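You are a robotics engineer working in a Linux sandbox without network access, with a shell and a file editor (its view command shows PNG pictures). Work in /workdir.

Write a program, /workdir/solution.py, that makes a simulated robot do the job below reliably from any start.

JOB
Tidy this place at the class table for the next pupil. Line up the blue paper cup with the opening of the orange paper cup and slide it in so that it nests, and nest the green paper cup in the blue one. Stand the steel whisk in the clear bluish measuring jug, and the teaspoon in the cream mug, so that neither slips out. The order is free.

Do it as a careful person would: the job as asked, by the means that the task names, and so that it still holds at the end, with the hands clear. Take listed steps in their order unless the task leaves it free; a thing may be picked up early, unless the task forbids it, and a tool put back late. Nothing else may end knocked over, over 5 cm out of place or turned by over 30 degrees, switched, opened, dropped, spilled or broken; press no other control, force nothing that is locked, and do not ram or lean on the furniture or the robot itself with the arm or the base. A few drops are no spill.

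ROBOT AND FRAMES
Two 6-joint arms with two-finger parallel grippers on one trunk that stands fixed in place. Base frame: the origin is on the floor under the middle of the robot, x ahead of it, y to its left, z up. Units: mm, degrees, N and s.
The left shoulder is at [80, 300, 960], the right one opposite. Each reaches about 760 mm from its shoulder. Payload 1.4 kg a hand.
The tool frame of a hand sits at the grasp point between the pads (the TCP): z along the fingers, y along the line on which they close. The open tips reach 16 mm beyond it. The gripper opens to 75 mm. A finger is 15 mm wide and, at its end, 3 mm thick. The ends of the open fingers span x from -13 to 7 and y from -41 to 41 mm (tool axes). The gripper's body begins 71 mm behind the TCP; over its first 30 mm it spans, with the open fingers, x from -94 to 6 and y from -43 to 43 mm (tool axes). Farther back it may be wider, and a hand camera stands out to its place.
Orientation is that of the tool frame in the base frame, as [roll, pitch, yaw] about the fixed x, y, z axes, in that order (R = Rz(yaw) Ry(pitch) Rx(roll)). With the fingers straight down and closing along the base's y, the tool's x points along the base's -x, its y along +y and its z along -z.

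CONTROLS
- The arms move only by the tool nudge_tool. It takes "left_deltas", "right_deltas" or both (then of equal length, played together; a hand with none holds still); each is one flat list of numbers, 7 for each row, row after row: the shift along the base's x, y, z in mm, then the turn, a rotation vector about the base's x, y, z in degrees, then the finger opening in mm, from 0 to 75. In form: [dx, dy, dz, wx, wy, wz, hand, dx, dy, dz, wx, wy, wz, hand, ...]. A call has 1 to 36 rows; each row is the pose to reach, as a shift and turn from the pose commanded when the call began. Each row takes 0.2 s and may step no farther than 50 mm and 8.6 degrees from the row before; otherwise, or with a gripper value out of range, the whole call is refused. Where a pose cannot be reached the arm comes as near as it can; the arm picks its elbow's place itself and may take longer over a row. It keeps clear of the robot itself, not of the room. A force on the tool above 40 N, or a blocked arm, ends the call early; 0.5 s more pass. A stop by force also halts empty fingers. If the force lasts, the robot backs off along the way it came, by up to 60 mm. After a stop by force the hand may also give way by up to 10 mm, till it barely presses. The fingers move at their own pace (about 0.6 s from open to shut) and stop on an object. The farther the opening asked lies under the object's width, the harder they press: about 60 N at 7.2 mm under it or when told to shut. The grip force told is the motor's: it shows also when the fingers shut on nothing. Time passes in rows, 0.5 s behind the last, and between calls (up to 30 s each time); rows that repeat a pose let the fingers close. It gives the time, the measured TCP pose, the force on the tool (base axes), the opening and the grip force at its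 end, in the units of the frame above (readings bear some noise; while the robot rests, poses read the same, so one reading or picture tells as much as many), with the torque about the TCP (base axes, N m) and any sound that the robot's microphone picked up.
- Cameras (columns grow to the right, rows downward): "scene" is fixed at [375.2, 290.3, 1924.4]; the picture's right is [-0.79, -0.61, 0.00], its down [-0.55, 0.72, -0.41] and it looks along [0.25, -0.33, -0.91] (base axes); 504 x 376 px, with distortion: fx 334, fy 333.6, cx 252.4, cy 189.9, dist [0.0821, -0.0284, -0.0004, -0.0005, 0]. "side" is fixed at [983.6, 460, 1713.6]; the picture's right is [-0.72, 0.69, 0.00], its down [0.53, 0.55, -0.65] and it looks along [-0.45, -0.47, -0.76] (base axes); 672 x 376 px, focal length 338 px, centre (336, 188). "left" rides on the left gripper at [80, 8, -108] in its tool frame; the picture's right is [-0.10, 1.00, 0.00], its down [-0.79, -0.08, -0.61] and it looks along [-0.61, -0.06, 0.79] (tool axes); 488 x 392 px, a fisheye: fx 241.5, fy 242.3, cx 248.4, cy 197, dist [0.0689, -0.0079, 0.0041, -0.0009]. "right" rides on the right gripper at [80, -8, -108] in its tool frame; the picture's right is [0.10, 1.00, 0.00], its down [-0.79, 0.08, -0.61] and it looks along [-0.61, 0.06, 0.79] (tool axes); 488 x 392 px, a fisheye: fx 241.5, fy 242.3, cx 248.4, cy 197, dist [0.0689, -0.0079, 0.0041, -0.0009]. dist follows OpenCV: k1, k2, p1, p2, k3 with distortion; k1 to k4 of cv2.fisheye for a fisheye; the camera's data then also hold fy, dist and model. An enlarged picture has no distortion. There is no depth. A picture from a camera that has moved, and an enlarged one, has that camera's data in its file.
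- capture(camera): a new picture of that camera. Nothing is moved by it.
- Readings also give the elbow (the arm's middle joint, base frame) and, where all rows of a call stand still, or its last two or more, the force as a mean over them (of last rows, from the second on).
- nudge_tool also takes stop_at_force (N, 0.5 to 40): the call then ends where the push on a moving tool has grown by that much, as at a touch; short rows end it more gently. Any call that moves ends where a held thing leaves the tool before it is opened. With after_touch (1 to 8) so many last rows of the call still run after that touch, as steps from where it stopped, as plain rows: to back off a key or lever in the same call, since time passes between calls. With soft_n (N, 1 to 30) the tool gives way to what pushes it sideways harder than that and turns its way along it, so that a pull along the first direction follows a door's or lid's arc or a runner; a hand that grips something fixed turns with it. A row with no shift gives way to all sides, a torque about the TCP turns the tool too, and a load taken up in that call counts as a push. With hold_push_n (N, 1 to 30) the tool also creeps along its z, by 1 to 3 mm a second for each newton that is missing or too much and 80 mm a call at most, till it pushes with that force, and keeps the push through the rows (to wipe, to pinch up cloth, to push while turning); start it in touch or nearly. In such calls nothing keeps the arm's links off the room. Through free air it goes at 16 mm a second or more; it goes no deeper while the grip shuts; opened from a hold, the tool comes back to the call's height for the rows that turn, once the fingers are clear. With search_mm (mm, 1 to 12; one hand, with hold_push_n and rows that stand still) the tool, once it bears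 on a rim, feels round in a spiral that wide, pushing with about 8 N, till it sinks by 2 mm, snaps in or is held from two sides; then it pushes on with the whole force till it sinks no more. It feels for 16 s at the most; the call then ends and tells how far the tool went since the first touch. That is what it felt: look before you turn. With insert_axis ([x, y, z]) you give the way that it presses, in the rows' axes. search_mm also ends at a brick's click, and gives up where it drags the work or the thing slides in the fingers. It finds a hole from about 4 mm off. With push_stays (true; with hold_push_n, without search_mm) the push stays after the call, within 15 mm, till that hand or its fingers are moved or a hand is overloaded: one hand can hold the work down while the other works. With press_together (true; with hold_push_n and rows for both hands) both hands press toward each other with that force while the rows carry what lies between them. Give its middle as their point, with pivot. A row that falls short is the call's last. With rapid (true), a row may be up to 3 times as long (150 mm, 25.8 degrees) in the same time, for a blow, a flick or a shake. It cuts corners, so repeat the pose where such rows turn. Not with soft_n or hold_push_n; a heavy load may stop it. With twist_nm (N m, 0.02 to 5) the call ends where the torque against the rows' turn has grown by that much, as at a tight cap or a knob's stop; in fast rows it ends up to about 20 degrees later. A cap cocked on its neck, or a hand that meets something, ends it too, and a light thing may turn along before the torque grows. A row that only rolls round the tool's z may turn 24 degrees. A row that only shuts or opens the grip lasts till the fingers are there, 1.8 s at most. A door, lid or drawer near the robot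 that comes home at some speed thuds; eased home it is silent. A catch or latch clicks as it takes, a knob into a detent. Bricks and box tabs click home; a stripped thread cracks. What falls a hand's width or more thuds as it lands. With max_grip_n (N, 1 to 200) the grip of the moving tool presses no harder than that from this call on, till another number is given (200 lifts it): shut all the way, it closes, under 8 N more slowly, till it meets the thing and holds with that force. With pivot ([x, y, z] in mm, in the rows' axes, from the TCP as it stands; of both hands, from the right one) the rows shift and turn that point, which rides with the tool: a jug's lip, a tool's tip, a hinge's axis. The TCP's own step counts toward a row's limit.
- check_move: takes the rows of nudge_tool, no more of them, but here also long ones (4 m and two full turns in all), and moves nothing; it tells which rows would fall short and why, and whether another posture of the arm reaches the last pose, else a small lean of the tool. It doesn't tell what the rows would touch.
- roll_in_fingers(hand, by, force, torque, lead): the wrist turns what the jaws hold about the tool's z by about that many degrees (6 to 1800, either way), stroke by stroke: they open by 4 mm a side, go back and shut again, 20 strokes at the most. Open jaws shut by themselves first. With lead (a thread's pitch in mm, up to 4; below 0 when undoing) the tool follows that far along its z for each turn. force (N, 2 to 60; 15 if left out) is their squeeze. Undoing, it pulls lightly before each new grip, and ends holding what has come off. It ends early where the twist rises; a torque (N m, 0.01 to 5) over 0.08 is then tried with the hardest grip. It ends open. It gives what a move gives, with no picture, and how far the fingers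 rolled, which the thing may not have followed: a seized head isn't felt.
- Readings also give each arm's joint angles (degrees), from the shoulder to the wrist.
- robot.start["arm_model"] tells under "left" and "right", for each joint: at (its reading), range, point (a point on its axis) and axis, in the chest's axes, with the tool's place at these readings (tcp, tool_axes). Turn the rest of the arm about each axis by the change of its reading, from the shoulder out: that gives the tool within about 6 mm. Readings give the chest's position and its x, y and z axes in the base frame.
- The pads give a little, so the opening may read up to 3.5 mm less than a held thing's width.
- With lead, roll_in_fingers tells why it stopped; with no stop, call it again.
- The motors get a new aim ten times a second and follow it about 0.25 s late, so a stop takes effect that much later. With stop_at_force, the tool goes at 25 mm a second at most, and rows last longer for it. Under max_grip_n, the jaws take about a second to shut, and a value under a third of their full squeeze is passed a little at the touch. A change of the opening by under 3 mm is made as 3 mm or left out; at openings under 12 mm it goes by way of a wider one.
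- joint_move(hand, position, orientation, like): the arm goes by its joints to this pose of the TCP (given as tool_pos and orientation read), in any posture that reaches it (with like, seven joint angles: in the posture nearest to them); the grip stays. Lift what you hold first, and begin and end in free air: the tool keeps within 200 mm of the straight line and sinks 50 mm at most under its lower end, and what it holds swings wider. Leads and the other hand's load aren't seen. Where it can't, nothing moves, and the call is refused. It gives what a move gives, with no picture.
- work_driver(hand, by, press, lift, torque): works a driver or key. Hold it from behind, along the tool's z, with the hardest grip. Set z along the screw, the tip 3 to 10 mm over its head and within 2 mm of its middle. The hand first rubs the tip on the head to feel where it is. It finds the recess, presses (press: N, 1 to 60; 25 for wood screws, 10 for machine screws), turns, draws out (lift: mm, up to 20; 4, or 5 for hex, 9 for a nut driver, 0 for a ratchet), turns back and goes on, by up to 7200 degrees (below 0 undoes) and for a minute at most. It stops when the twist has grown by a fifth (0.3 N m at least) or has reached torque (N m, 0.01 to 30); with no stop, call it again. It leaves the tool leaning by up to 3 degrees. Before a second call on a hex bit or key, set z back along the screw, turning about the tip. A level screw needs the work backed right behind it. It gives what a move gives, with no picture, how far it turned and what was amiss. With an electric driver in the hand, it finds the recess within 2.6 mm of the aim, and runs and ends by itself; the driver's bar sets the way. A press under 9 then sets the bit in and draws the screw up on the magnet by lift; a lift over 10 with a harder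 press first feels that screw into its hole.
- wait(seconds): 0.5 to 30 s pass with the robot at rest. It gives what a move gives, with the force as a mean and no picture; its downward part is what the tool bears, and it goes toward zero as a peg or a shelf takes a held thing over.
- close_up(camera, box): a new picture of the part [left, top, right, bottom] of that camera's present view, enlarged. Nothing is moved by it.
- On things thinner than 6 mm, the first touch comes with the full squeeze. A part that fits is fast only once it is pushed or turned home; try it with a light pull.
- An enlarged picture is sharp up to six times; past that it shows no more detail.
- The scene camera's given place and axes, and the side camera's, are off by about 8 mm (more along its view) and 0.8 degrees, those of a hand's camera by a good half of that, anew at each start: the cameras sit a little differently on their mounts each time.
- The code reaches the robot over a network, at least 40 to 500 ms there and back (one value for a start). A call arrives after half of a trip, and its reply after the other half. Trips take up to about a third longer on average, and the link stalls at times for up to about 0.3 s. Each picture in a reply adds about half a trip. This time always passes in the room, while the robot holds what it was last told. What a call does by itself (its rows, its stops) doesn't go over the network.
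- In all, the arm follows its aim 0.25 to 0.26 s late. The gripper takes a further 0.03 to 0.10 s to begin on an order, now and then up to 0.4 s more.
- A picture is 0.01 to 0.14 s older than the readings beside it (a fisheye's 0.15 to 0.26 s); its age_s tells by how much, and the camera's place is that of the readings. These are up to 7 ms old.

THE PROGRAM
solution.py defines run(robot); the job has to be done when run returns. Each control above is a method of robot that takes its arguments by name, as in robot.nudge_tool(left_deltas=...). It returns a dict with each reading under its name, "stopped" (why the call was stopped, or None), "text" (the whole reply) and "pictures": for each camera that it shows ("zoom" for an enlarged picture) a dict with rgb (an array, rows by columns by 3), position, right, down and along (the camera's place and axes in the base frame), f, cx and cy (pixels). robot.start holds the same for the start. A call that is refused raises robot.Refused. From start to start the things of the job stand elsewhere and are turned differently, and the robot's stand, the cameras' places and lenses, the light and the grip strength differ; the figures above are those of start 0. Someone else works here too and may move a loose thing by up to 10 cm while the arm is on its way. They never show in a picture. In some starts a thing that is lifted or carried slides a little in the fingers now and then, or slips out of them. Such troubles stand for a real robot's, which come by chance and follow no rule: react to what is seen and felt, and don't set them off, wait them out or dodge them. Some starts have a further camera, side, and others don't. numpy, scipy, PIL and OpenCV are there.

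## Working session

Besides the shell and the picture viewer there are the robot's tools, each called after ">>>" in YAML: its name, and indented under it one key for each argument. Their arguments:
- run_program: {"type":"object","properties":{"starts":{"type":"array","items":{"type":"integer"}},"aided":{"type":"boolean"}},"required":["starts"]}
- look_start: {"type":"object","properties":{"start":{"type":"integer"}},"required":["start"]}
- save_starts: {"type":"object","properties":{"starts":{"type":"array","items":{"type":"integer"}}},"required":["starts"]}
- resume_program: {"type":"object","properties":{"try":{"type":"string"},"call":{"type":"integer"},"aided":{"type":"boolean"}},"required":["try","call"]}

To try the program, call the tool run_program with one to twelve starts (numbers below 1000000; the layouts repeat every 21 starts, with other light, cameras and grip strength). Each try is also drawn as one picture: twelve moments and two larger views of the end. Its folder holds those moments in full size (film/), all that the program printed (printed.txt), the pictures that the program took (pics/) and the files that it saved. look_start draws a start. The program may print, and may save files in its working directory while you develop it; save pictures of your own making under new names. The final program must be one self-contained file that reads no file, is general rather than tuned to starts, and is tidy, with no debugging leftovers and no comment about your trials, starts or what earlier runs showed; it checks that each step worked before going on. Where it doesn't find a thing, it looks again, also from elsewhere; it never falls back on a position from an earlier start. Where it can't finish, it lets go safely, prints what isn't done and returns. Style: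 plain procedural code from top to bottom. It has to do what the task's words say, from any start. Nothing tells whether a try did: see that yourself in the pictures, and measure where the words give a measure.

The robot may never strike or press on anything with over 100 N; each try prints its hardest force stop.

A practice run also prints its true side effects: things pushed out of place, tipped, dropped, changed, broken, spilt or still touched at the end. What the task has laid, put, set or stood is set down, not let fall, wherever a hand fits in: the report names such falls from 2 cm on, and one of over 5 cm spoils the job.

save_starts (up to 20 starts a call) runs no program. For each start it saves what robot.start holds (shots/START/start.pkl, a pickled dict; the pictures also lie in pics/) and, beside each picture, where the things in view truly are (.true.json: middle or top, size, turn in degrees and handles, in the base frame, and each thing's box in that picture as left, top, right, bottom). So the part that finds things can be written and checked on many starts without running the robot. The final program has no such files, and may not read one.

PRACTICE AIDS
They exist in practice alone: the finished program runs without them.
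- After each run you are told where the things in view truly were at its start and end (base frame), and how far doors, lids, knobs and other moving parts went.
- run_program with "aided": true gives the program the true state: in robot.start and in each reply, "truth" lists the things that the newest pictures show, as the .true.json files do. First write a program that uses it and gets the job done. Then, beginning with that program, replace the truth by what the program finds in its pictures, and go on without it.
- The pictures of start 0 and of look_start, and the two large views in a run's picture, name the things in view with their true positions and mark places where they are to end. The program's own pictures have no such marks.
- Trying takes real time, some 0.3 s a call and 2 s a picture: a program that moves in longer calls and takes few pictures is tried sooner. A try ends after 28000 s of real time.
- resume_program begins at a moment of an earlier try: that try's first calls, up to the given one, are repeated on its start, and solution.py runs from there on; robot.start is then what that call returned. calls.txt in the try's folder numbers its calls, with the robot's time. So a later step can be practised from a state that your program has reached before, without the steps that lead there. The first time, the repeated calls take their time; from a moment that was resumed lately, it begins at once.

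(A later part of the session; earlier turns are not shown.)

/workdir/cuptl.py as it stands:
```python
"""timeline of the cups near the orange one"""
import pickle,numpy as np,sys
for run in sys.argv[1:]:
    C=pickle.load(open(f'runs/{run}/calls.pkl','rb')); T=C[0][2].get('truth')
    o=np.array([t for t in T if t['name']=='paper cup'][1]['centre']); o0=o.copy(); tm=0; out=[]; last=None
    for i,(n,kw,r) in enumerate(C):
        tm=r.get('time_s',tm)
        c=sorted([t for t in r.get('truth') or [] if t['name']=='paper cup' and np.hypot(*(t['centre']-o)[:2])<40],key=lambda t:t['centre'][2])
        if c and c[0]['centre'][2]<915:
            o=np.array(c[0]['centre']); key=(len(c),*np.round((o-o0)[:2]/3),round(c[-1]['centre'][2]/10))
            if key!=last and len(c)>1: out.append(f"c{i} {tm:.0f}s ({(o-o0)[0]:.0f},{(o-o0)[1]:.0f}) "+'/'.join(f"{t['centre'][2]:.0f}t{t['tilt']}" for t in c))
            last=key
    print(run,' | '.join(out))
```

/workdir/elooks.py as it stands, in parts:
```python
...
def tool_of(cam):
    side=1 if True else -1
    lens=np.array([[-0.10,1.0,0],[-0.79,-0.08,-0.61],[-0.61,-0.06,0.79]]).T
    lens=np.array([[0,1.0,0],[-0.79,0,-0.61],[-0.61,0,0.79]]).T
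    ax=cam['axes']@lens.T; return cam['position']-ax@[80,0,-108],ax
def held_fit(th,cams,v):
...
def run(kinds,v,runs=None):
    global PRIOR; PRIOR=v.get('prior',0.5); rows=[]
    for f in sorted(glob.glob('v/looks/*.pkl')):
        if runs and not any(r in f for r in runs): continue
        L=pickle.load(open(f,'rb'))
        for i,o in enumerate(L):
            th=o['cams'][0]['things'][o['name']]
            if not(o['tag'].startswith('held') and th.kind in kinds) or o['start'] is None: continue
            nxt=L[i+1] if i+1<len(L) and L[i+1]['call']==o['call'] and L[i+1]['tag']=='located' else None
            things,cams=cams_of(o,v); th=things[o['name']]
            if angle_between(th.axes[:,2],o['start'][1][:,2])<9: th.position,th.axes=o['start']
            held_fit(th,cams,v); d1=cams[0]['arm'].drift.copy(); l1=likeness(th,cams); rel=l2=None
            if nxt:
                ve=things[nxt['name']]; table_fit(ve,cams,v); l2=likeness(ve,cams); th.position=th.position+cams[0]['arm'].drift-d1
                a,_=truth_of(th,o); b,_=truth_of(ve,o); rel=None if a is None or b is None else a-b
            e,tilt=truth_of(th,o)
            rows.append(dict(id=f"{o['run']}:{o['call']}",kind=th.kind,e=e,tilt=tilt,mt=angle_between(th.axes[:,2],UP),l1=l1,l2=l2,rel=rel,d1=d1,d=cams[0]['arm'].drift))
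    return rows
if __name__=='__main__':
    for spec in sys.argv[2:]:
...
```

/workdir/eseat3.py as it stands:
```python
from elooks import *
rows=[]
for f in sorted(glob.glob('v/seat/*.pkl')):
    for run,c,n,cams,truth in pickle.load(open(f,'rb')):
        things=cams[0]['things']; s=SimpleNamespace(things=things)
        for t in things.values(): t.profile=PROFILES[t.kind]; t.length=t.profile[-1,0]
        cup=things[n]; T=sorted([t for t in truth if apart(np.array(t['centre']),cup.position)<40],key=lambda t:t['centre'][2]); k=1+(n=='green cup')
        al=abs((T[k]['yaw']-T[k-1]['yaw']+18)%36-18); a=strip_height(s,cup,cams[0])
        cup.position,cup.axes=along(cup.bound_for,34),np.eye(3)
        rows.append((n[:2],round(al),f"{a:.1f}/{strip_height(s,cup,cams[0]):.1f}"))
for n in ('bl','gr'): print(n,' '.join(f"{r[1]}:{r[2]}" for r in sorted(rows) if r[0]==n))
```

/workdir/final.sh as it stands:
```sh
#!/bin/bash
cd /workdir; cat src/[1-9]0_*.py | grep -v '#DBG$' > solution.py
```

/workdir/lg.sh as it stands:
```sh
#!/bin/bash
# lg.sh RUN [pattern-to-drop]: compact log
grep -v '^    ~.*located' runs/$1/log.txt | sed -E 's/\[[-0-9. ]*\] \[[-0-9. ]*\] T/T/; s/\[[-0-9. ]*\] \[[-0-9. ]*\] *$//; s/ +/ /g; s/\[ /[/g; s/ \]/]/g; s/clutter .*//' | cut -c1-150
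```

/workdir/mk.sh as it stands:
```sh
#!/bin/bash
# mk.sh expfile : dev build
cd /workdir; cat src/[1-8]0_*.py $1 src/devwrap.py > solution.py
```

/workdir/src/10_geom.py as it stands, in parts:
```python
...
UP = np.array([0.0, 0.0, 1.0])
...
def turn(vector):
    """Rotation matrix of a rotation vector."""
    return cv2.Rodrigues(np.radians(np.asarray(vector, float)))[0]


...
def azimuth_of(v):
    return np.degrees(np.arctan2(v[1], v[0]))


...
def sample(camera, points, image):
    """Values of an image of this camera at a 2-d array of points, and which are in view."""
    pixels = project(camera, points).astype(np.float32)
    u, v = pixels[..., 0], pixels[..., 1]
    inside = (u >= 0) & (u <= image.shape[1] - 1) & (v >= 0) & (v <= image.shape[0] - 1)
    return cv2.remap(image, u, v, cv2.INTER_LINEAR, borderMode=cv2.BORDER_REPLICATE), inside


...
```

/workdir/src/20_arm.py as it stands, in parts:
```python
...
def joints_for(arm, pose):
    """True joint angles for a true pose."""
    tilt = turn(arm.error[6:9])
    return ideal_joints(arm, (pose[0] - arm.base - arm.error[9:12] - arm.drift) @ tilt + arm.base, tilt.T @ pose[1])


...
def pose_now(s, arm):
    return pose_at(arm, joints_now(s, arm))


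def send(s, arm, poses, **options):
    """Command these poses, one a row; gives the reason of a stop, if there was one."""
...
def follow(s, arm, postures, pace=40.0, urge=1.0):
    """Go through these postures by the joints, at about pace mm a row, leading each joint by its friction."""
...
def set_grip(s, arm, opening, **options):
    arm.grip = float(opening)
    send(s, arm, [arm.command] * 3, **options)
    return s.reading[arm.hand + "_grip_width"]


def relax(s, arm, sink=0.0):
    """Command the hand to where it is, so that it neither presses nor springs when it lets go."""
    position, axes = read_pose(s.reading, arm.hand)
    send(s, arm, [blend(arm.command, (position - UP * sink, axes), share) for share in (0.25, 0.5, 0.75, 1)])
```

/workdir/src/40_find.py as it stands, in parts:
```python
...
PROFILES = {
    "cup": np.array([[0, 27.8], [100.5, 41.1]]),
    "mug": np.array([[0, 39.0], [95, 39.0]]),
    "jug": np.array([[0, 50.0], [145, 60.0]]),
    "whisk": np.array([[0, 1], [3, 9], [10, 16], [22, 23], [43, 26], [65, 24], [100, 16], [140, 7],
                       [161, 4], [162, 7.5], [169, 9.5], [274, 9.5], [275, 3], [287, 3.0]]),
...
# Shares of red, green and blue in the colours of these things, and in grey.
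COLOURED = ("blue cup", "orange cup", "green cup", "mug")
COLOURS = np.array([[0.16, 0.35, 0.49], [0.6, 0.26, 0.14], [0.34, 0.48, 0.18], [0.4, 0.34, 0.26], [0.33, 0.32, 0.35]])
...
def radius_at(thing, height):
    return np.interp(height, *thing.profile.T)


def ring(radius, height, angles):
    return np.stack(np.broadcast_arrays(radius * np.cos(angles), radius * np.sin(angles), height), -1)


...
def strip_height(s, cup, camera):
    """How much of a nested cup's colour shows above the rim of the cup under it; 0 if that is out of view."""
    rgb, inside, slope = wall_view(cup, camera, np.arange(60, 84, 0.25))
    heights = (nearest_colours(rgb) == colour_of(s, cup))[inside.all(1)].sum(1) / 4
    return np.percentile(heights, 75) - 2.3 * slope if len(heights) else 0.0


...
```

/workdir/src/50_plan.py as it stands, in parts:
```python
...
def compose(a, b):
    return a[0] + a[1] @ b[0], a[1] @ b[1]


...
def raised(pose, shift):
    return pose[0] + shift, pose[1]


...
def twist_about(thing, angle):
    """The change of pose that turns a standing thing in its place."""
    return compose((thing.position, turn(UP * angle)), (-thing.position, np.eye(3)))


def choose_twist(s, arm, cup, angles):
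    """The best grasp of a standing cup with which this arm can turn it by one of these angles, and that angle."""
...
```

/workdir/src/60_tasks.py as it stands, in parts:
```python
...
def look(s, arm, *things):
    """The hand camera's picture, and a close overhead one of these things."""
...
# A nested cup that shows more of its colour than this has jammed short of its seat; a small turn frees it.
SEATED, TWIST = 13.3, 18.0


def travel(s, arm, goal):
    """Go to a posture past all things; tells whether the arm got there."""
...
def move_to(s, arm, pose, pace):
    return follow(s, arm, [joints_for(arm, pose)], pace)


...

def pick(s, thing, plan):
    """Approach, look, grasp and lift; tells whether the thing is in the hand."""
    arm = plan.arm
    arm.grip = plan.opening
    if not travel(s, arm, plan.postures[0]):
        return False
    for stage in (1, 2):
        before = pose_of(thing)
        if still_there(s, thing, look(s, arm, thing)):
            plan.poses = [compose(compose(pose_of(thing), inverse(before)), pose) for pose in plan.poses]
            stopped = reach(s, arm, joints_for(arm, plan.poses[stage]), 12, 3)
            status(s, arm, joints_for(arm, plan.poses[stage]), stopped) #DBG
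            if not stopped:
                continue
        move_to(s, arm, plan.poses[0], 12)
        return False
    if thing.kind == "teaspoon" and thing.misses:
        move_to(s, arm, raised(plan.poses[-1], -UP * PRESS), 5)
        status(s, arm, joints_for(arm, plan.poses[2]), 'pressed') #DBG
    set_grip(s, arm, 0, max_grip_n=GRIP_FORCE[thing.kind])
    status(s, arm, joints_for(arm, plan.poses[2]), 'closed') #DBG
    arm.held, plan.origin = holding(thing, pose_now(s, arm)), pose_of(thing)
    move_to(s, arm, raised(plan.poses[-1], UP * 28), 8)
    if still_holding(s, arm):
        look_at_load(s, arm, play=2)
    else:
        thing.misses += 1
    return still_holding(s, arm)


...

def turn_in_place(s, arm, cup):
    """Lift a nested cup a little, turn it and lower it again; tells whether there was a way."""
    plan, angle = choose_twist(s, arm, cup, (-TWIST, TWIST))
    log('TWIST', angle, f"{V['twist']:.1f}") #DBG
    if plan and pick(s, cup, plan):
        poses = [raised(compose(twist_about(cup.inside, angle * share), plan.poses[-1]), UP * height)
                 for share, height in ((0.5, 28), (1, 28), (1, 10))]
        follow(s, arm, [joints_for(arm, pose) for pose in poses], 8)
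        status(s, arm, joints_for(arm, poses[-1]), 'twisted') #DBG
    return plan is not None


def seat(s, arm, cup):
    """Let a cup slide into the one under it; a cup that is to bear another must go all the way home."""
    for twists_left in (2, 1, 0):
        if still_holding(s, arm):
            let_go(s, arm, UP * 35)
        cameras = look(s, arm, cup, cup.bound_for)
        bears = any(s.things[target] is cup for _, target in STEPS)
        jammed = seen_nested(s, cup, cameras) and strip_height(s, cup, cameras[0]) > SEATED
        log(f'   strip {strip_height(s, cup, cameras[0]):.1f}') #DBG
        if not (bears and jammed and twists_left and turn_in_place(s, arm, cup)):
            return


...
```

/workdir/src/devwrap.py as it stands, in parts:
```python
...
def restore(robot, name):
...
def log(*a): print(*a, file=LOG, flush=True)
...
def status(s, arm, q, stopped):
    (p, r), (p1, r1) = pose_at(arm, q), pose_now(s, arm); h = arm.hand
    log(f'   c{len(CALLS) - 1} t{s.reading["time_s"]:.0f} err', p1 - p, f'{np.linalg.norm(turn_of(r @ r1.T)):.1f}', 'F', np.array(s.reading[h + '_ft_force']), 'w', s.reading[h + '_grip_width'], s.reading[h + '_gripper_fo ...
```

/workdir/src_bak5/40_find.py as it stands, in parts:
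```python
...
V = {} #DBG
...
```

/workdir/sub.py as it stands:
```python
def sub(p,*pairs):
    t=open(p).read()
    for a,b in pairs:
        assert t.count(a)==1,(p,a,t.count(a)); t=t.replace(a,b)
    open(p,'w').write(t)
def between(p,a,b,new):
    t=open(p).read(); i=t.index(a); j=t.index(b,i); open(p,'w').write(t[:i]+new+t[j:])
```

```bash
cd /workdir && cat > estripe.py <<'EOF'
from elooks import *
def unroll(cup,cam,H=np.arange(24,78,1.0),span=65):
    eye=(cam['position']-cup.position)@cup.axes; face=azimuth_of(eye)
    A=np.round(face)+np.arange(-span,span+1,1.0)
    h,a=np.meshgrid(H,np.radians(A),indexing='ij')
    P=ring(radius_at(cup,h),h,a)@cup.axes.T+cup.position
    rgb,ins=sample(cam,P,cam['rgb']); return rgb*ins[...,None],A
if __name__=='__main__':
    ims=[]
    for f in sorted(glob.glob('v/looks/*.pkl'))[-8:]:
        for o in pickle.load(open(f,'rb')):
            th=o['cams'][0]['things'][o['name']]
            if th.kind=='cup' and len(ims)<48 and o['name']!='green cup' and len(o['cams'])==2:
                th.profile=PROFILES['cup']; th.length=100.5
                im,A=unroll(th,o['cams'][0]); im=cv2.resize(im[::-1],None,fx=2,fy=2,interpolation=cv2.INTER_LINEAR)
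                im=np.ascontiguousarray(im[...,::-1]); cv2.putText(im,o['tag'][:4],(0,12),0,0.45,(255,255,255)); ims.append(np.pad(im,((2,2),(2,2),(0,0))))
    ims+=[ims[0]*0]*(-len(ims)%5)
    cv2.imwrite('/tmp/v.png',np.vstack([np.hstack(ims[i:i+5]) for i in range(0,len(ims),5)]))
EOF
ls v/looks; python estripe.py
```

```text
017_start1.pkl
017_start5.pkl
020_start12.pkl
020_start19.pkl
020_start2.pkl
020_start4.pkl
020_start8.pkl
020_start9.pkl
021_start12.pkl
021_start16.pkl
021_start23.pkl
021_start24.pkl
021_start36.pkl
021_start40.pkl
```

View /tmp/v.png

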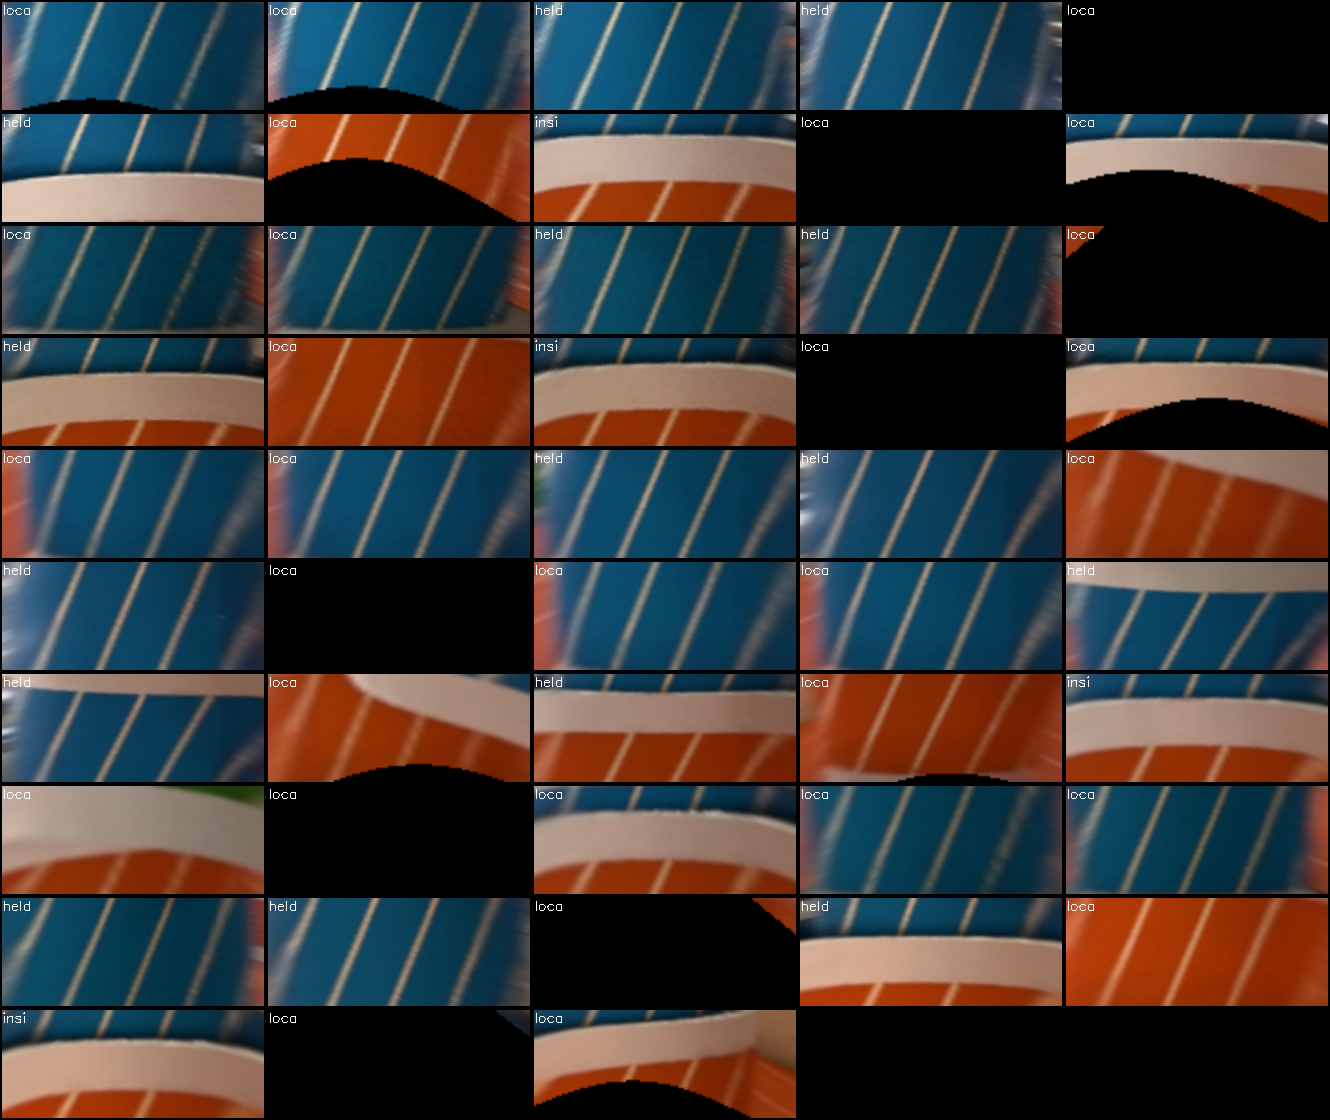

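```bash
cd /workdir && cat > src/exp14.py <<'EOF'


STATE = '/workdir/runs/041_start234/at96.pkl'


def note(s, tag):
    c = sorted([t for t in s.reading['truth'] if t['name'] == 'paper cup' and np.hypot(t['centre'][0] - 641, t['centre'][1] - 99) < 70], key=lambda t: t['centre'][2])
    print(tag, f"{s.reading['time_s']:.0f}:{c[0]['centre'][2]:.0f}+{c[1]['centre'][2] - c[0]['centre'][2]:.0f}", end=' ')
    return c


def run(robot):
    s = restore(robot, STATE)
    arm = next(a for a in s.arms.values() if a.held); thing = arm.held.thing
    top = pose_now(s, arm); low = raised(top, -UP * 7); held = arm.held
    for mode in ('wait', 'jerk', 'wait', 'side', 'roll', 'wait', 'jerk', 'side', 'roll'):
        relax(s, arm); set_grip(s, arm, 27); c = note(s, '\n' + mode + ' dropped')
        print(int(c[0]['yaw']), int(c[1]['yaw']), c[0]['centre'][:2], end=' ')
        move_to(s, arm, low, 8); set_grip(s, arm, 0, max_grip_n=15); note(s, 'closed')
        move_to(s, arm, raised(low, UP * 13), 8); c = note(s, 'up')
        for k in range(12 if mode == 'wait' else 4):
            if c[0]['centre'][2] < 904: break
            p, r = arm.command
            if mode == 'wait': s.reading = robot.wait(seconds=2)
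            if mode == 'jerk': send(s, arm, [(p + UP * 14, r), (p, r), (p, r)])
            if mode == 'side': send(s, arm, [(p + r[:, 1] * d, r) for d in (6, -6, 6, -6, 0)])
            if mode == 'roll': send(s, arm, [(p, r @ turn([0, 0, d])) for d in (3, -3, 3, -3, 0)])
            c = note(s, '')
        move_to(s, arm, top, 8); note(s, 'back')
EOF
./mk.sh src/exp14.py
```

```text
(no output)
```

>>> resume_program:
  try: "041_start234"
  call: 96
  aided: true

```text
start 234: the program ran to its end; ended at 285 s after 83 calls; force stops 0; side effects: cup b is still touched; picture: runs/050_start234/film.png
truly, at the start (base frame, mm): paper cup middle [398.0, 211.0, 902.0], turned -50.0 degrees; paper cup middle [641.0, 99.0, 902.0], turned -110.0 degrees; paper cup middle [776.0, 288.0, 902.0], turned -167.0 degrees; whisk middle [483.0, -260.0, 877.0], turned 75.0 degrees; measuring jug middle [696.0, -294.0, 924.0], turned 102.0 degrees; teaspoon middle [432.0, 59.0, 858.0], turned 137.0 degrees; mug middle [612.0, -29.0, 899.0], turned -16.0 degrees; lidded tub middle [660.0, 540.0, 884.0], turned -164.0 degrees; lidded tub lid middle [660.0, 540.0, 916.0], turned -164.0 degrees; baking mat middle [650.0, 553.0, 851.0], its own corners [[400.0, 898.0, 851.0], [400.0, 208.0, 851.0], [900.0, 208.0, 851.0], [900.0, 898.0, 851.0]], 100% lying open; baking mat middle [655.0, -155.0, 851.0], its own corners [[405.0, 185.0, 851.0], [405.0, -495.0, 851.0], [905.0, -495.0, 851.0], [905.0, 185.0, 851.0]], 100% lying open
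truly, at the end (base frame, mm): paper cup middle [639.0, 98.0, 942.0], turned -60.0 degrees; paper cup middle [639.0, 97.0, 902.0], turned -103.0 degrees; paper cup middle [776.0, 288.0, 902.0], turned -167.0 degrees; whisk middle [482.0, -260.0, 877.0], turned 76.0 degrees; measuring jug middle [696.0, -294.0, 924.0], turned 102.0 degrees; teaspoon middle [432.0, 59.0, 858.0], turned 137.0 degrees; mug middle [612.0, -29.0, 899.0], turned -16.0 degrees; baking mat middle [655.0, -155.0, 851.0], its own corners [[405.0, 185.0, 851.0], [405.0, -495.0, 851.0], [905.0, -495.0, 851.0], [905.0, 185.0, 851.0]], 100% lying open; lidded tub lid middle [660.0, 540.0, 916.0], turned -164.0 degrees; lidded tub middle [660.0, 540.0, 884.0], turned -164.0 degrees; baking mat middle [650.0, 553.0, 851.0], its own corners [[400.0, 898.0, 851.0], [400.0, 208.0, 851.0], [900.0, 208.0, 851.0], [900.0, 898.0, 851.0]], 100% lying open

wait dropped 152:901+36 -110 -59 [641.0, 99.0] closed 155:901+37 up 157:907+37  160:908+37  162:908+37  165:908+37  168:902+43 back 169:901+40 
jerk dropped 172:901+36 -110 -60 [638.0, 98.0] closed 175:902+37 up 177:911+36  178:918+37  179:916+37  181:916+37  182:914+37 back 183:905+37 
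wait dropped 186:901+37 -108 -59 [640.0, 98.0] closed 190:902+37 up 191:910+36  194:910+37  197:910+37  199:902+45 back 201:902+43 
side dropped 203:901+36 -108 -59 [639.0, 98.0] closed 207:902+36 up 209:909+37  210:911+36  212:911+36  214:912+36  215:902+49 back 216:901+45 
roll dropped 220:901+34 -105 -60 [641.0, 99.0] closed 223:902+34 up 225:914+34  226:902+47 back 228:901+39 
wait dropped 231:901+33 -103 -59 [640.0, 96.0] closed 234:901+34 up 236:913+34  239:913+34  241:902+46 back 242:901+41 
jerk dropped 245:901+33 -103 -60 [638.0, 96.0] closed 249:902+34 up 250:912+34  252:919+34  253:918+34  254:916+34  256:916+34 back 257:910+34 
side dropped 260:902+34 -102 -59 [640.0, 96.0] closed 263:902+34 up 265:912+34  266:913+34  268:913+34  270:902+47 back 271:902+42 
roll dropped 274:901+33 -102 -61 [639.0, 95.0] closed 277:902+34 up 279:909+34  280:910+34  282:911+34  284:902+43 back 285:902+40
```

```bash
cd /workdir && python - <<'EOF'
from sub import *
sub('src/60_tasks.py', ('''def pick(s, thing, plan):''', '''def pick(s, thing, plan, lift=28):'''),
('''    move_to(s, arm, raised(plan.poses[-1], UP * 28), 8)''', '''    move_to(s, arm, raised(plan.poses[-1], UP * lift), 8)'''),
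('''SEATED, TWIST = 13.3, 18.0
''', '''SEATED, TWIST = 13.3, 18.0
# A lifted cup that shows more of its colour than this is no longer stuck to the one under it.
PARTED = 18.5
'''))
between('src/60_tasks.py', 'def turn_in_place(', 'def seat(', '''def parts_from_vessel(s, arm, cup):
    """Hold a lifted cup still till the one that clings to it has slid off; tells whether it has."""
    for _ in range(6):
        s.reading = s.robot.wait(seconds=4)
        cameras = look(s, arm, cup)
        log(f'   hanging {strip_height(s, cup, cameras[0]):.1f}') #DBG
        if strip_height(s, cup, cameras[0]) > PARTED:
            return True
    return False


def turn_in_place(s, arm, cup):
    """Lift a nested cup a little, turn it and lower it again; tells whether there was a way."""
    plan, angle = choose_twist(s, arm, cup, (-TWIST, TWIST))
    log('TWIST', angle, f"{V['twist']:.1f}") #DBG
    if plan and pick(s, cup, plan, lift=15):
        way = [(0, 28), (angle / 2, 28), (angle, 28), (angle, 10)] if parts_from_vessel(s, arm, cup) else [(0, 0)]
        poses = [raised(compose(twist_about(cup.inside, spin), plan.poses[-1]), UP * height) for spin, height in way]
        follow(s, arm, [joints_for(arm, pose) for pose in poses], 8)
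        status(s, arm, joints_for(arm, poses[-1]), 'twisted') #DBG
    return plan is not None


''')
sub('src/40_find.py', ('np.arange(60, 84, 0.25)', 'np.arange(54, 84, 0.25)'))
EOF
cat walk4.py | head -30; python eseat3.py
```

```text
"""cache of the stacks' timelines"""
import pickle,numpy as np,sys,glob,os
cache=pickle.load(open('v/walk.pkl','rb')) if os.path.exists('v/walk.pkl') else {}
for d in sorted(glob.glob('runs/0*')):
    if d[5:] in cache or not os.path.exists(d+'/calls.pkl') or int(d[5:8])<7: continue
    try: C=pickle.load(open(d+'/calls.pkl','rb'))
    except Exception: continue
    rows=[]; r0=None
    for i,(n,kw,r) in enumerate(C):
        if 'left_tool_pos' in r: r0=r
        c=[t for t in r.get('truth') or [] if t['name']=='paper cup']
        if c and r0: rows.append((i,n,r0['time_s'],'time_s' in r,[(*t['centre'],t['yaw'],t['tilt']) for t in c],[r0[h+'_tool_pos'] for h in('left','right')],[r0[h+'_grip_width'] for h in('left','right')]))
    cache[d[5:]]=rows
pickle.dump(cache,open('v/walk.pkl','wb'))
for run,rows in cache.items():
    seq=[]
    for i,n,t,fresh,c,tools,w in rows:
        c=sorted(c,key=lambda x:x[2])
        if len(c)==3 and np.ptp([x[0] for x in c])<6 and np.ptp([x[1] for x in c])<6 and c[2][2]<977 and fresh:
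            seq.append((t,c))
    if len(seq)>1:
        t0=seq[0][0]; out=[]; last=-9
        for t,c in seq:
            if t-last>=2.5 or t==seq[-1][0] and t>last:
                out.append(f"{t-t0:.0f}s:{np.hypot(c[0][0]-seq[0][1][0][0],c[0][1]-seq[0][1][0][1]):.0f}"); last=t
        f=lambda c:f"{c[0][2]:.0f}/{c[1][2]-c[0][2]:.0f}/{c[2][2]-c[1][2]:.0f} y{c[0][3]:.0f},{(c[1][3]-c[0][3])%360:.0f},{(c[2][3]-c[1][3])%360:.0f}"
        print(run,f(seq[0][1]),'>',f(seq[-1][1]),' '.join(out[:9]),out[-1])
bl 0:10.7/10.4 0:11.9/11.6 6:11.9/11.9 8:11.6/11.9 9:12.0/11.9 9:12.1/12.2 9:12.4/12.2 9:12.5/12.1 10:12.4/12.3 12:11.2/10.0 13:14.4/14.2 13:15.4/15.4 15:15.1/15.5 15:15.8/15.4 15:15.9/15.6 17:15.4/15.2 17:15.5/15.7 17:15.9/15.6
gr 0:1.1/11.3 0:10.9/10.6 0:11.0/11.6 0:11.1/-0.7 0:11.7/12.1 0:12.2/12.5 0:8.8/9.1 1:12.1/11.2 2:10.3/10.4 3:12.8/13.5 3:8.2/13.8 4:11.5/11.9 4:12.5/12.2 6:0.0/0.0 7:13.2/13.5 9:12.7/0.0 9:13.3/15.0 10:13.7/14.3 13:13.6/3.1 13:14.9/14.6 14:14.7/14.0 17:16.3/17.4
```

```bash
cd /workdir && export OMP_NUM_THREADS=1; timeout 400 python walk4.py 2>&1 | grep -v '^04[2-8]' | cut -c1-170
```

```text
010_start0 900/34/34 y20,293,255 > 901/34/34 y19,293,255 0s:0 3s:0 8s:0 11s:0 18s:0 21s:0 24s:0 28s:0 32s:4 131s:8
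017_start1 901/34/40 y175,350,15 > 902/34/37 y175,351,15 0s:0 4s:2 8s:2 12s:2 27s:2 32s:2 35s:2 38s:7 43s:13 341s:50
017_start5 902/35/35 y45,264,190 > 901/36/35 y45,264,190 0s:0 3s:4 8s:4 29s:4 33s:4 36s:4 40s:4 44s:4 60s:4 75s:4
020_start12 900/36/37 y179,275,237 > 900/35/37 y173,278,237 0s:0 3s:0 8s:0 40s:0 43s:0 46s:0 50s:1 54s:7 60s:8 526s:53
020_start19 902/34/38 y102,331,170 > 900/34/34 y88,331,172 0s:0 3s:0 6s:1 10s:1 14s:1 36s:1 38s:1 42s:1 46s:13 279s:45
020_start4 902/34/33 y174,36,332 > 902/33/34 y-155,36,332 0s:0 3s:1 8s:1 24s:1 29s:1 33s:1 37s:2 42s:3 45s:3 187s:33
020_start8 902/34/40 y-4,153,274 > 900/34/36 y-6,152,276 0s:0 6s:1 9s:1 15s:1 42s:1 45s:1 48s:1 52s:1 57s:1 233s:3
020_start9 901/33/42 y66,188,112 > 900/34/34 y58,188,112 0s:0 4s:1 11s:1 28s:1 32s:1 36s:1 41s:6 45s:8 49s:8 161s:46
021_start12 902/33/34 y167,288,249 > 900/34/34 y168,288,250 0s:0 3s:4 8s:3 9s:3 9s:3
021_start16 900/35/36 y156,190,301 > 902/34/37 y157,190,301 0s:0 4s:1 7s:1 12s:1 12s:1
021_start24 902/37/34 y-113,57,225 > 900/37/34 y-120,58,224 0s:0 3s:11 8s:16 10s:16 10s:16
021_start36 902/37/34 y-109,306,144 > 900/38/33 y-103,306,144 0s:0 3s:12 8s:23 22s:23 27s:23 32s:23 38s:23 43s:23 50s:23 50s:23
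024_start12 902/37/36 y179,274,234 > 901/37/37 y178,274,235 0s:0 3s:4 8s:4 10s:4 10s:4
024_start16 902/34/34 y176,189,292 > 901/34/34 y178,189,291 0s:0 3s:9 9s:24 11s:24 11s:24
024_start23 901/35/36 y148,10,302 > 902/34/37 y149,10,302 0s:0 4s:2 10s:2 12s:2 12s:2
024_start40 901/35/36 y101,333,203 > 900/34/37 y101,333,203 0s:0 3s:1 10s:1 11s:1 11s:1
031_start104 902/37/37 y102,125,314 > 900/38/34 y119,125,315 0s:0 3s:6 10s:19 11s:19 11s:19
038_start122 902/34/39 y177,27,324 > 900/34/34 y177,27,324 0s:0 3s:0 9s:0 11s:0 11s:0
038_start123 902/36/34 y-84,95,74 > 902/36/34 y-83,96,74 0s:0 3s:12 10s:34 10s:34
038_start124 902/34/40 y102,354,175 > 900/34/34 y102,354,176 0s:0 3s:1 6s:1 10s:1 11s:1 11s:1
038_start125 902/37/36 y101,126,313 > 901/37/35 y101,125,314 0s:0 5s:1 8s:1 15s:1 16s:1 16s:1
041_start107 900/34/34 y149,324,359 > 900/34/34 y149,324,359 0s:0 2s:0 7s:0 8s:0 8s:0
041_start123 901/34/34 y-86,100,68 > 902/34/33 y-87,100,68 0s:0 3s:4 10s:4 10s:4 10s:4
041_start209 902/37/36 y102,124,331 > 902/37/34 y101,125,331 0s:0 3s:1 6s:1 11s:1 11s:1
041_start212 902/35/34 y157,349,297 > 901/36/33 y156,349,297 0s:0 3s:9 7s:17 9s:17 9s:17
041_start234 901/37/34 y-109,51,246 > 902/37/34 y-109,50,246 0s:0 3s:13 8s:29 9s:33 9s:33
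```

```bash
cd /workdir && ./mk.sh src/90_run.py && python -c "import ast;ast.parse(open('solution.py').read())"
```

```text
(no output)
```

>>> run_program:
  starts: [234,104,125]
  aided: true

```text
start 234: the program ran to its end; ended at 416 s after 296 calls; force stops 0; side effects: none; picture: runs/051_start234/film.png
truly, at the start (base frame, mm): paper cup middle [398.0, 211.0, 902.0], turned -50.0 degrees; paper cup middle [641.0, 99.0, 902.0], turned -110.0 degrees; paper cup middle [776.0, 288.0, 902.0], turned -167.0 degrees; whisk middle [483.0, -260.0, 877.0], turned 75.0 degrees; measuring jug middle [696.0, -294.0, 924.0], turned 102.0 degrees; teaspoon middle [432.0, 59.0, 858.0], turned 137.0 degrees; mug middle [612.0, -29.0, 899.0], turned -16.0 degrees; lidded tub middle [660.0, 540.0, 884.0], turned -164.0 degrees; lidded tub lid middle [660.0, 540.0, 916.0], turned -164.0 degrees; baking mat middle [650.0, 553.0, 851.0], its own corners [[400.0, 898.0, 851.0], [400.0, 208.0, 851.0], [900.0, 208.0, 851.0], [900.0, 898.0, 851.0]], 100% lying open; baking mat middle [655.0, -155.0, 851.0], its own corners [[405.0, 185.0, 851.0], [405.0, -495.0, 851.0], [905.0, -495.0, 851.0], [905.0, 185.0, 851.0]], 100% lying open
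truly, at the end (base frame, mm): paper cup middle [619.0, 103.0, 935.0], turned -74.0 degrees; paper cup middle [619.0, 104.0, 901.0], turned -111.0 degrees; paper cup middle [619.0, 104.0, 969.0], turned 178.0 degrees; whisk middle [666.0, -287.0, 977.0], turned -40.0 degrees; measuring jug middle [695.0, -293.0, 924.0], turned 101.0 degrees; teaspoon middle [617.0, -22.0, 922.0], turned 179.0 degrees; mug middle [612.0, -29.0, 899.0], turned -16.0 degrees
Done: the cups are nested, the teaspoon stands in the mug and the whisk in the jug.

start 104: the program ran to its end; ended at 506 s after 308 calls; force stops 0; side effects: none; picture: runs/051_start104/film.png
truly, at the start (base frame, mm): paper cup middle [376.0, 226.0, 900.0], turned -106.0 degrees; paper cup middle [597.0, 99.0, 902.0], turned 103.0 degrees; paper cup middle [554.0, 251.0, 902.0], turned -153.0 degrees; whisk middle [464.0, -207.0, 877.0], turned 64.0 degrees; measuring jug middle [683.0, -157.0, 924.0], turned 88.0 degrees; teaspoon middle [458.0, 44.0, 858.0], turned 171.0 degrees; mug middle [741.0, 15.0, 899.0], turned 54.0 degrees; baking mat middle [655.0, -155.0, 851.0], its own corners [[405.0, 185.0, 851.0], [405.0, -495.0, 851.0], [905.0, -495.0, 851.0], [905.0, 185.0, 851.0]], 100% lying open; baking mat middle [650.0, 553.0, 851.0], its own corners [[400.0, 898.0, 851.0], [400.0, 208.0, 851.0], [900.0, 208.0, 851.0], [900.0, 898.0, 851.0]], 100% lying open; lidded tub middle [660.0, 540.0, 884.0], turned -164.0 degrees; lidded tub lid middle [660.0, 540.0, 916.0], turned -164.0 degrees
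truly, at the end (base frame, mm): paper cup middle [602.0, 108.0, 934.0], turned -158.0 degrees; paper cup middle [602.0, 108.0, 900.0], turned 101.0 degrees; paper cup middle [602.0, 108.0, 968.0], turned -166.0 degrees; whisk middle [654.0, -148.0, 978.0], turned -38.0 degrees; measuring jug middle [683.0, -156.0, 924.0], turned 88.0 degrees; teaspoon middle [754.0, -12.0, 925.0], turned 150.0 degrees; mug middle [741.0, 15.0, 899.0], turned 54.0 degrees
Done: the cups are nested, the teaspoon stands in the mug and the whisk in the jug.

start 125: the program ran to its end; ended at 517 s after 271 calls; force stops 0; side effects: none; picture: runs/051_start125/film.png
truly, at the start (base frame, mm): paper cup middle [376.0, 226.0, 900.0], turned -106.0 degrees; paper cup middle [597.0, 99.0, 902.0], turned 103.0 degrees; paper cup middle [554.0, 251.0, 902.0], turned -153.0 degrees; whisk middle [464.0, -207.0, 877.0], turned 64.0 degrees; measuring jug middle [683.0, -157.0, 924.0], turned 88.0 degrees; teaspoon middle [458.0, 44.0, 858.0], turned 171.0 degrees; mug middle [741.0, 15.0, 899.0], turned 54.0 degrees; baking mat middle [655.0, -155.0, 851.0], its own corners [[405.0, 185.0, 851.0], [405.0, -495.0, 851.0], [905.0, -495.0, 851.0], [905.0, 185.0, 851.0]], 100% lying open; baking mat middle [650.0, 553.0, 851.0], its own corners [[400.0, 898.0, 851.0], [400.0, 208.0, 851.0], [900.0, 208.0, 851.0], [900.0, 898.0, 851.0]], 100% lying open; lidded tub middle [660.0, 540.0, 884.0], turned -164.0 degrees; lidded tub lid middle [660.0, 540.0, 916.0], turned -164.0 degrees
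truly, at the end (base frame, mm): paper cup middle [597.0, 102.0, 935.0], turned -145.0 degrees; paper cup middle [597.0, 102.0, 901.0], turned 108.0 degrees; paper cup middle [597.0, 102.0, 969.0], turned 178.0 degrees; whisk middle [653.0, -150.0, 979.0], turned -42.0 degrees; measuring jug middle [683.0, -156.0, 924.0], turned 88.0 degrees; teaspoon middle [739.0, 21.0, 924.0], turned -110.0 degrees; mug middle [741.0, 14.0, 899.0], turned 54.0 degrees
Done: the cups are nested, the teaspoon stands in the mug and the whisk in the jug.
```

```bash
cd /workdir; for r in 234 104 125; do echo == $r; ./lg.sh 051_start$r | grep -E 'strip|TWIST|hanging|twisted|ROUND|LOST|NO |PLAN' | tr '\n' ';' | cut -c1-900; echo; done; python cuptl.py 051_start234 051_start104 051_start125 | cut -c1-1100
```

```text
== 234
PLAN cup 0.7 left None; strip 16.2;TWIST -18.0 0.0; hanging 16.1; hanging 24.8; c126 t203 err [-0.8 -1.4 -3.] 0.5 F [6.7 -1.3 1.2] w 7.6 25.0 twisted; strip 11.4;ROUND ('blue cup', 'orange cup') 11 c 134;PLAN teaspoon 2.6 left None;ROUND ('teaspoon', 'mug') 11 c 181;PLAN whisk 0.0 right None;ROUND ('whisk', 'jug') 11 c 230;PLAN cup 1.9 left None; strip 0.0;ROUND ('green cup', 'blue cup') 11 c 284;

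== 104
PLAN cup 0.0 left None; strip 14.1;TWIST -18.0 0.0; hanging 24.2; c121 t208 err [-0.9 -0.8 -5.8] 0.4 F [4. -2.4 1.8] w 4.2 17.5 twisted; strip 12.5;ROUND ('blue cup', 'orange cup') 11 c 129;PLAN teaspoon 8.2 left ('0.7 left', array([431.8, -13.5, 872.]));ROUND ('teaspoon', 'mug') 11 c 163;PLAN teaspoon 2.5 right None;ROUND ('teaspoon', 'mug') 10 c 208;PLAN whisk 0.3 right None;ROUND ('whisk', 'jug') 11 c 253;PLAN cup 0.0 left None; strip 12.8;ROUND ('green cup', 'blue cup') 11 c 298;

== 125
PLAN cup 0.0 left None; strip 16.3;TWIST -18.0 0.0; hanging 24.8; c104 t202 err [-0.7 -0.5 -4.8] 0.6 F [2.7 -2.5 1.4] w 7.4 23.2 twisted; strip 11.0;ROUND ('blue cup', 'orange cup') 11 c 112;PLAN teaspoon None ('0.7 left', array([436.8, 46.5, 872.]));ROUND ('teaspoon', 'mug') 11 c 141;PLAN teaspoon 2.5 right None;ROUND ('teaspoon', 'mug') 10 c 183;PLAN whisk 0.3 right None;ROUND ('whisk', 'jug') 11 c 225;PLAN cup 0.0 left None; strip 12.7;ROUND ('green cup', 'blue cup') 11 c 265;

051_start234 c82 146s (0,0) 902t0/1019t6 | c92 156s (0,0) 902t0/1021t7 | c94 160s (3,2) 902t1/943t1 | c120 192s (2,1) 902t0/954t0 | c128 207s (2,1) 901t0/934t1 | c156 242s (3,1) 902t0/935t1 | c260 385s (3,1) 902t0/935t1/1047t3 | c264 389s (3,1) 902t0/935t1 | c270 395s (3,1) 902t0/935t1/1056t2 | c272 399s (0,1) 902t2/936t2/980t2 | c277 404s (-4,2) 902t0/935t1/969t0 | c278 405s (-11,3) 901t0/935t1/969t0 | c279 407s (-15,4) 903t0/936t0/970t0 | c280 407s (-17,4) 902t0/935t1/969t0 | c282 412s (-22,5) 901t0/935t1/969t0
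051_start104 c78 151s (0,0) 902t0/1025t2 | c88 162s (0,0) 902t0/1022t1 | c89 163s (0,0) 902t0/1011t1 | c90 164s (0,0) 902t0/1020t1 | c91 167s (3,0) 903t4/939t4 | c111 192s (3,2) 903t3/939t4 | c112 193s (3,2) 903t3/948t4 | c120 207s (8,4) 903t4/937t4 | c123 211s (4,5) 902t0/936t0 | c281 480s (4,5) 902t0/936t0/1055t2 | c285 484s (4,5) 902t0/936t0/1053t0 | c287 488s (4,5) 902t0/936t0/977t0 | c292 493s (4,8) 902t0/936t0/970t0 | c293 495s (5,9) 900t0/934t0/968t0
051_start125 c69 150s (0,0) 902t0/1021t2 | c75 159s (0,0) 902t0/940t0 | c94 185s (-1,2) 902t2/940t2 | c96 188s (1,1) 902t0/956t2 | c101 196s (2,1) 902t0/956t2 | c103 201s (2,1) 902t0/947t1 | c106 206s (1,2) 902t0/935t1 | c247 487s (1,2) 902t0/936t1/1093t6 | c248 488s (1,2) 902t0/936t1/1047t1 | c254 496s (1,2) 902t0/935t1/977t0 | c259 502s (1,3) 901t0/935t1/969t0
```

```bash
cd /workdir && for r in runs/04[2-8]*; do echo "== $r"; cut -c1-210 $r/printed.txt | head -24; done
```

```text
== runs/042_start234
start 335s (0,0) 37/43 al15,8 | free 340s (-15,4) 36/34 al15,6 |  343s (-29,8) 37/34 al15,7 |  347s (-43,11) 36/34 al15,6 |  351s (-60,14) 37/34 al14,6 | 
== runs/043_start234
start 335s (0,0) 37/43 al15,8 | down 337s (-1,0) 36/37 al15,8 | free 342s (-14,4) 36/34 al14,6 |  345s (-28,7) 36/34 al14,7 |  349s (-38,10) 37/34 al14,6 |  353s (-38,10) 37/34 al14,6 | 
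== runs/044_start234
start 335s (0,0) 37/43 al15,8 | down 338s (1,-1) 36/34 al14,8 | free 343s (-11,3) 37/34 al14,8 |  346s (-26,7) 36/34 al13,7 |  350s (-38,11) 36/34 al14,8 |  354s (-41,12) 37/34 al14,8 | 
== runs/045_start234
start 335s (0,0) 37/43 al15,8 | down 340s (-1,0) 37/41 al15,15 | free 344s (-14,3) 36/37 al15,14 |  348s (-27,6) 36/37 al14,14 | 
== runs/046_start234
start 335s (0,0,902) 37/43 off[ 0. -1.] t01 | up 338s (0,0,902) 37/56 off[ 0. -1.] t01 |  340s (0,0,902) 37/56 off[ 0. -1.] t01 | free 345s (-12,4,902) 37/33 off[0. 0.] t00 |  347s (-21,7,901) 37/34 off[0. 0.] 
== runs/047_start234
start 149s [(641, 99, 902, -110), (641, 100, 944, -59)]
twisted -15.0 152s [(641, 99, 902, -110), (640, 98, 948, -74)]
free 157s [(641, 99, 901, -110), (640, 99, 934, -74)]
green 219s [(641, 99, 900, -110), (640, 99, 934, -74), (640, 99, 968, -173)]
 222s [(641, 99, 900, -110), (640, 99, 934, -74), (640, 99, 968, -173)]
== runs/048_start234
start 149s [(641, 99, 902, -110, 0), (641, 100, 944, -59, 1)] 1.6
8 0 150s [(645, 98, 902, -110, 2), (644, 99, 939, -59, 2)] 1.1
8 6 152s [(645, 98, 902, -104, 2), (644, 99, 939, -53, 2)] 0.2
8 12 154s [(645, 101, 901, -97, 2), (644, 101, 938, -47, 2)] 0.4
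8 18 156s [(643, 98, 902, -92, 1), (643, 99, 939, -41, 2)] -0.7
8 9 158s [(642, 94, 902, -101, 2), (641, 95, 939, -50, 2)] 2.1
8 0 160s [(640, 95, 902, -110, 1), (640, 96, 939, -60, 2)] 1.4
8 -9 161s [(640, 96, 902, -118, 1), (640, 96, 939, -68, 1)] -0.8
8 -18 163s [(639, 97, 902, -127, 1), (639, 98, 939, -77, 1)] 1.2
free 168s [(639, 97, 902, -125, 0), (639, 97, 938, -75, 0)] -3.8
```

```bash
cd /workdir && python - <<'EOF'
import pickle,numpy as np
cache=pickle.load(open('v/walk.pkl','rb'))
for run,rows in cache.items():
    seq=[]
    for i,n,t,fresh,c,tools,w in rows:
        c=sorted(c,key=lambda x:x[2])
        if len(c)==3 and np.ptp([x[0] for x in c])<6 and np.ptp([x[1] for x in c])<6 and c[2][2]<977: seq.append((t,c))
    if len(seq)>1:
        pts=[]; 
        for t,c in seq:
            p=np.array(c[0][:2])
            if not pts or np.hypot(*(p-pts[-1][1]))>9: pts.append((t,p,c[0][3]))
        p=np.array(seq[-1][1][0][:2]); d=p-pts[0][1]
        if np.hypot(*d)>6: print(run,' '.join(f"{t-pts[0][0]:.0f}s({p[0]:.0f},{p[1]:.0f})" for t,p,y in pts),'end',p,f"az {np.degrees(np.arctan2(d[1],d[0])):.0f} yaw {pts[0][2]:.0f} rel {(np.degrees(np.arctan2(d[1],d[0]))-pts[0][2])%360:.0f}")
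        else: print(run,'still',p)
EOF
```

```text
010_start0 0s(650,98) end [644. 104.] az 135 yaw 20 rel 115
017_start1 0s(652,0) 41s(642,0) 76s(632,5) 80s(616,10) 97s(606,15) end [603.  10.] az 168 yaw 175 rel 353
017_start5 still [569.  46.]
020_start12 0s(602,100) 63s(610,105) 108s(621,98) 116s(629,93) 139s(640,85) 288s(643,76) end [644.  68.] az -37 yaw 179 rel 144
020_start19 0s(521,100) 46s(508,103) 50s(499,104) 56s(490,105) 61s(500,106) 67s(512,106) 114s(522,109) 123s(531,110) 161s(521,110) 166s(508,110) 169s(498,110) 238s(487,106) 270s(478,105) end [476. 103.] az 176 yaw 102 rel 74
020_start4 0s(655,-52) 85s(662,-46) 149s(671,-44) 179s(680,-45) end [688. -49.] az 5 yaw 174 rel 191
020_start8 still [684. 150.]
020_start9 0s(621,102) 70s(612,96) 81s(601,95) 115s(589,91) 146s(580,89) end [577.  89.] az -164 yaw 66 rel 130
021_start12 still [614.  92.]
021_start16 still [620.  88.]
021_start24 0s(634,100) 3s(623,100) end [618. 101.] az 176 yaw -113 rel 289
021_start36 0s(733,155) 3s(733,167) 8s(730,178) end [730. 178.] az 97 yaw -109 rel 206
024_start12 still [604. 106.]
024_start16 0s(598,98) 3s(589,95) 9s(575,92) end [575.  92.] az -165 yaw 176 rel 19
024_start23 still [713. 148.]
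024_start40 still [524. 103.]
031_start104 0s(596,96) 4s(594,87) 10s(593,77) end [593.  77.] az -99 yaw 102 rel 159
038_start122 still [602.   1.]
038_start123 0s(557,105) 3s(548,113) 10s(530,126) end [524. 128.] az 145 yaw -84 rel 229
038_start124 still [519. 101.]
038_start125 still [595. 103.]
041_start107 still [728. 140.]
041_start123 still [554. 106.]
041_start209 still [596. 100.]
041_start212 0s(725,141) 3s(734,139) end [742. 138.] az -10 yaw 157 rel 193
041_start234 0s(639,99) 3s(627,103) 8s(611,107) 9s(602,109) end [598. 110.] az 165 yaw -109 rel 274
042_start234 0s(638,99) 2s(629,101) 5s(615,105) 9s(601,108) 13s(584,111) end [584. 111.] az 167 yaw -109 rel 276
043_start234 0s(643,97) 5s(630,101) 8s(616,104) 12s(606,107) end [606. 107.] az 165 yaw -109 rel 274
044_start234 0s(645,96) 5s(633,100) 8s(618,104) 12s(606,108) end [603. 109.] az 163 yaw -108 rel 271
045_start234 0s(638,98) 5s(617,103) end [617. 103.] az 167 yaw -111 rel 278
046_start234 0s(639,99) 4s(623,104) end [623. 104.] az 163 yaw -108 rel 271
047_start234 still [641.  99.]
```

```bash
cd /workdir && for d in runs/051_* runs/041_* runs/030_*; do echo $d $(ls -l --time-style=+%H:%M $d/calls.txt $d/film.png $d/solution.py | awk '{print $6}') $(ls -lrt --time-style=+%H:%M $d/pics | sed -n '2p;$p' | awk '{print $6}') $(ls $d/pics/*.png | wc -l) $(wc -l < $d/calls.txt); done; ./final.sh; python lint.py; wc -l solution.py; uptime; df -h /workdir | tail -1
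```

```text
runs/051_start104 00:00 00:00 20:13 00:00 00:00 148 308
runs/051_start125 00:00 00:00 20:13 00:00 00:00 118 271
runs/051_start234 00:00 00:00 20:13 00:00 00:00 148 296
runs/041_start107 00:00 00:00 17:51 00:00 00:00 154 293
runs/041_start123 00:00 00:00 17:51 00:00 00:00 129 267
runs/041_start209 00:00 00:00 17:51 00:00 00:00 126 270
runs/041_start212 00:00 00:00 17:51 00:00 00:00 130 258
runs/041_start234 00:00 00:00 17:52 00:00 00:00 136 263
runs/030_start104 00:00 00:00 13:27 00:00 00:00 166 345
runs/030_start116 00:00 00:00 13:27 00:00 00:00 146 307
runs/030_start118 00:00 00:00 13:27 00:00 00:00 136 276
runs/030_start119 00:00 00:00 13:27 00:00 00:00 161 332
lines 1818 longest 120 over120 0
unused top []
look_at_load unused [] undefined ['play'] shadows []
1817 solution.py
 20:50:22 up 18:44,  0 users,  load average: 0.00, 0.03, 0.11
/dev/vda        252G   12G   70G  15% /
```

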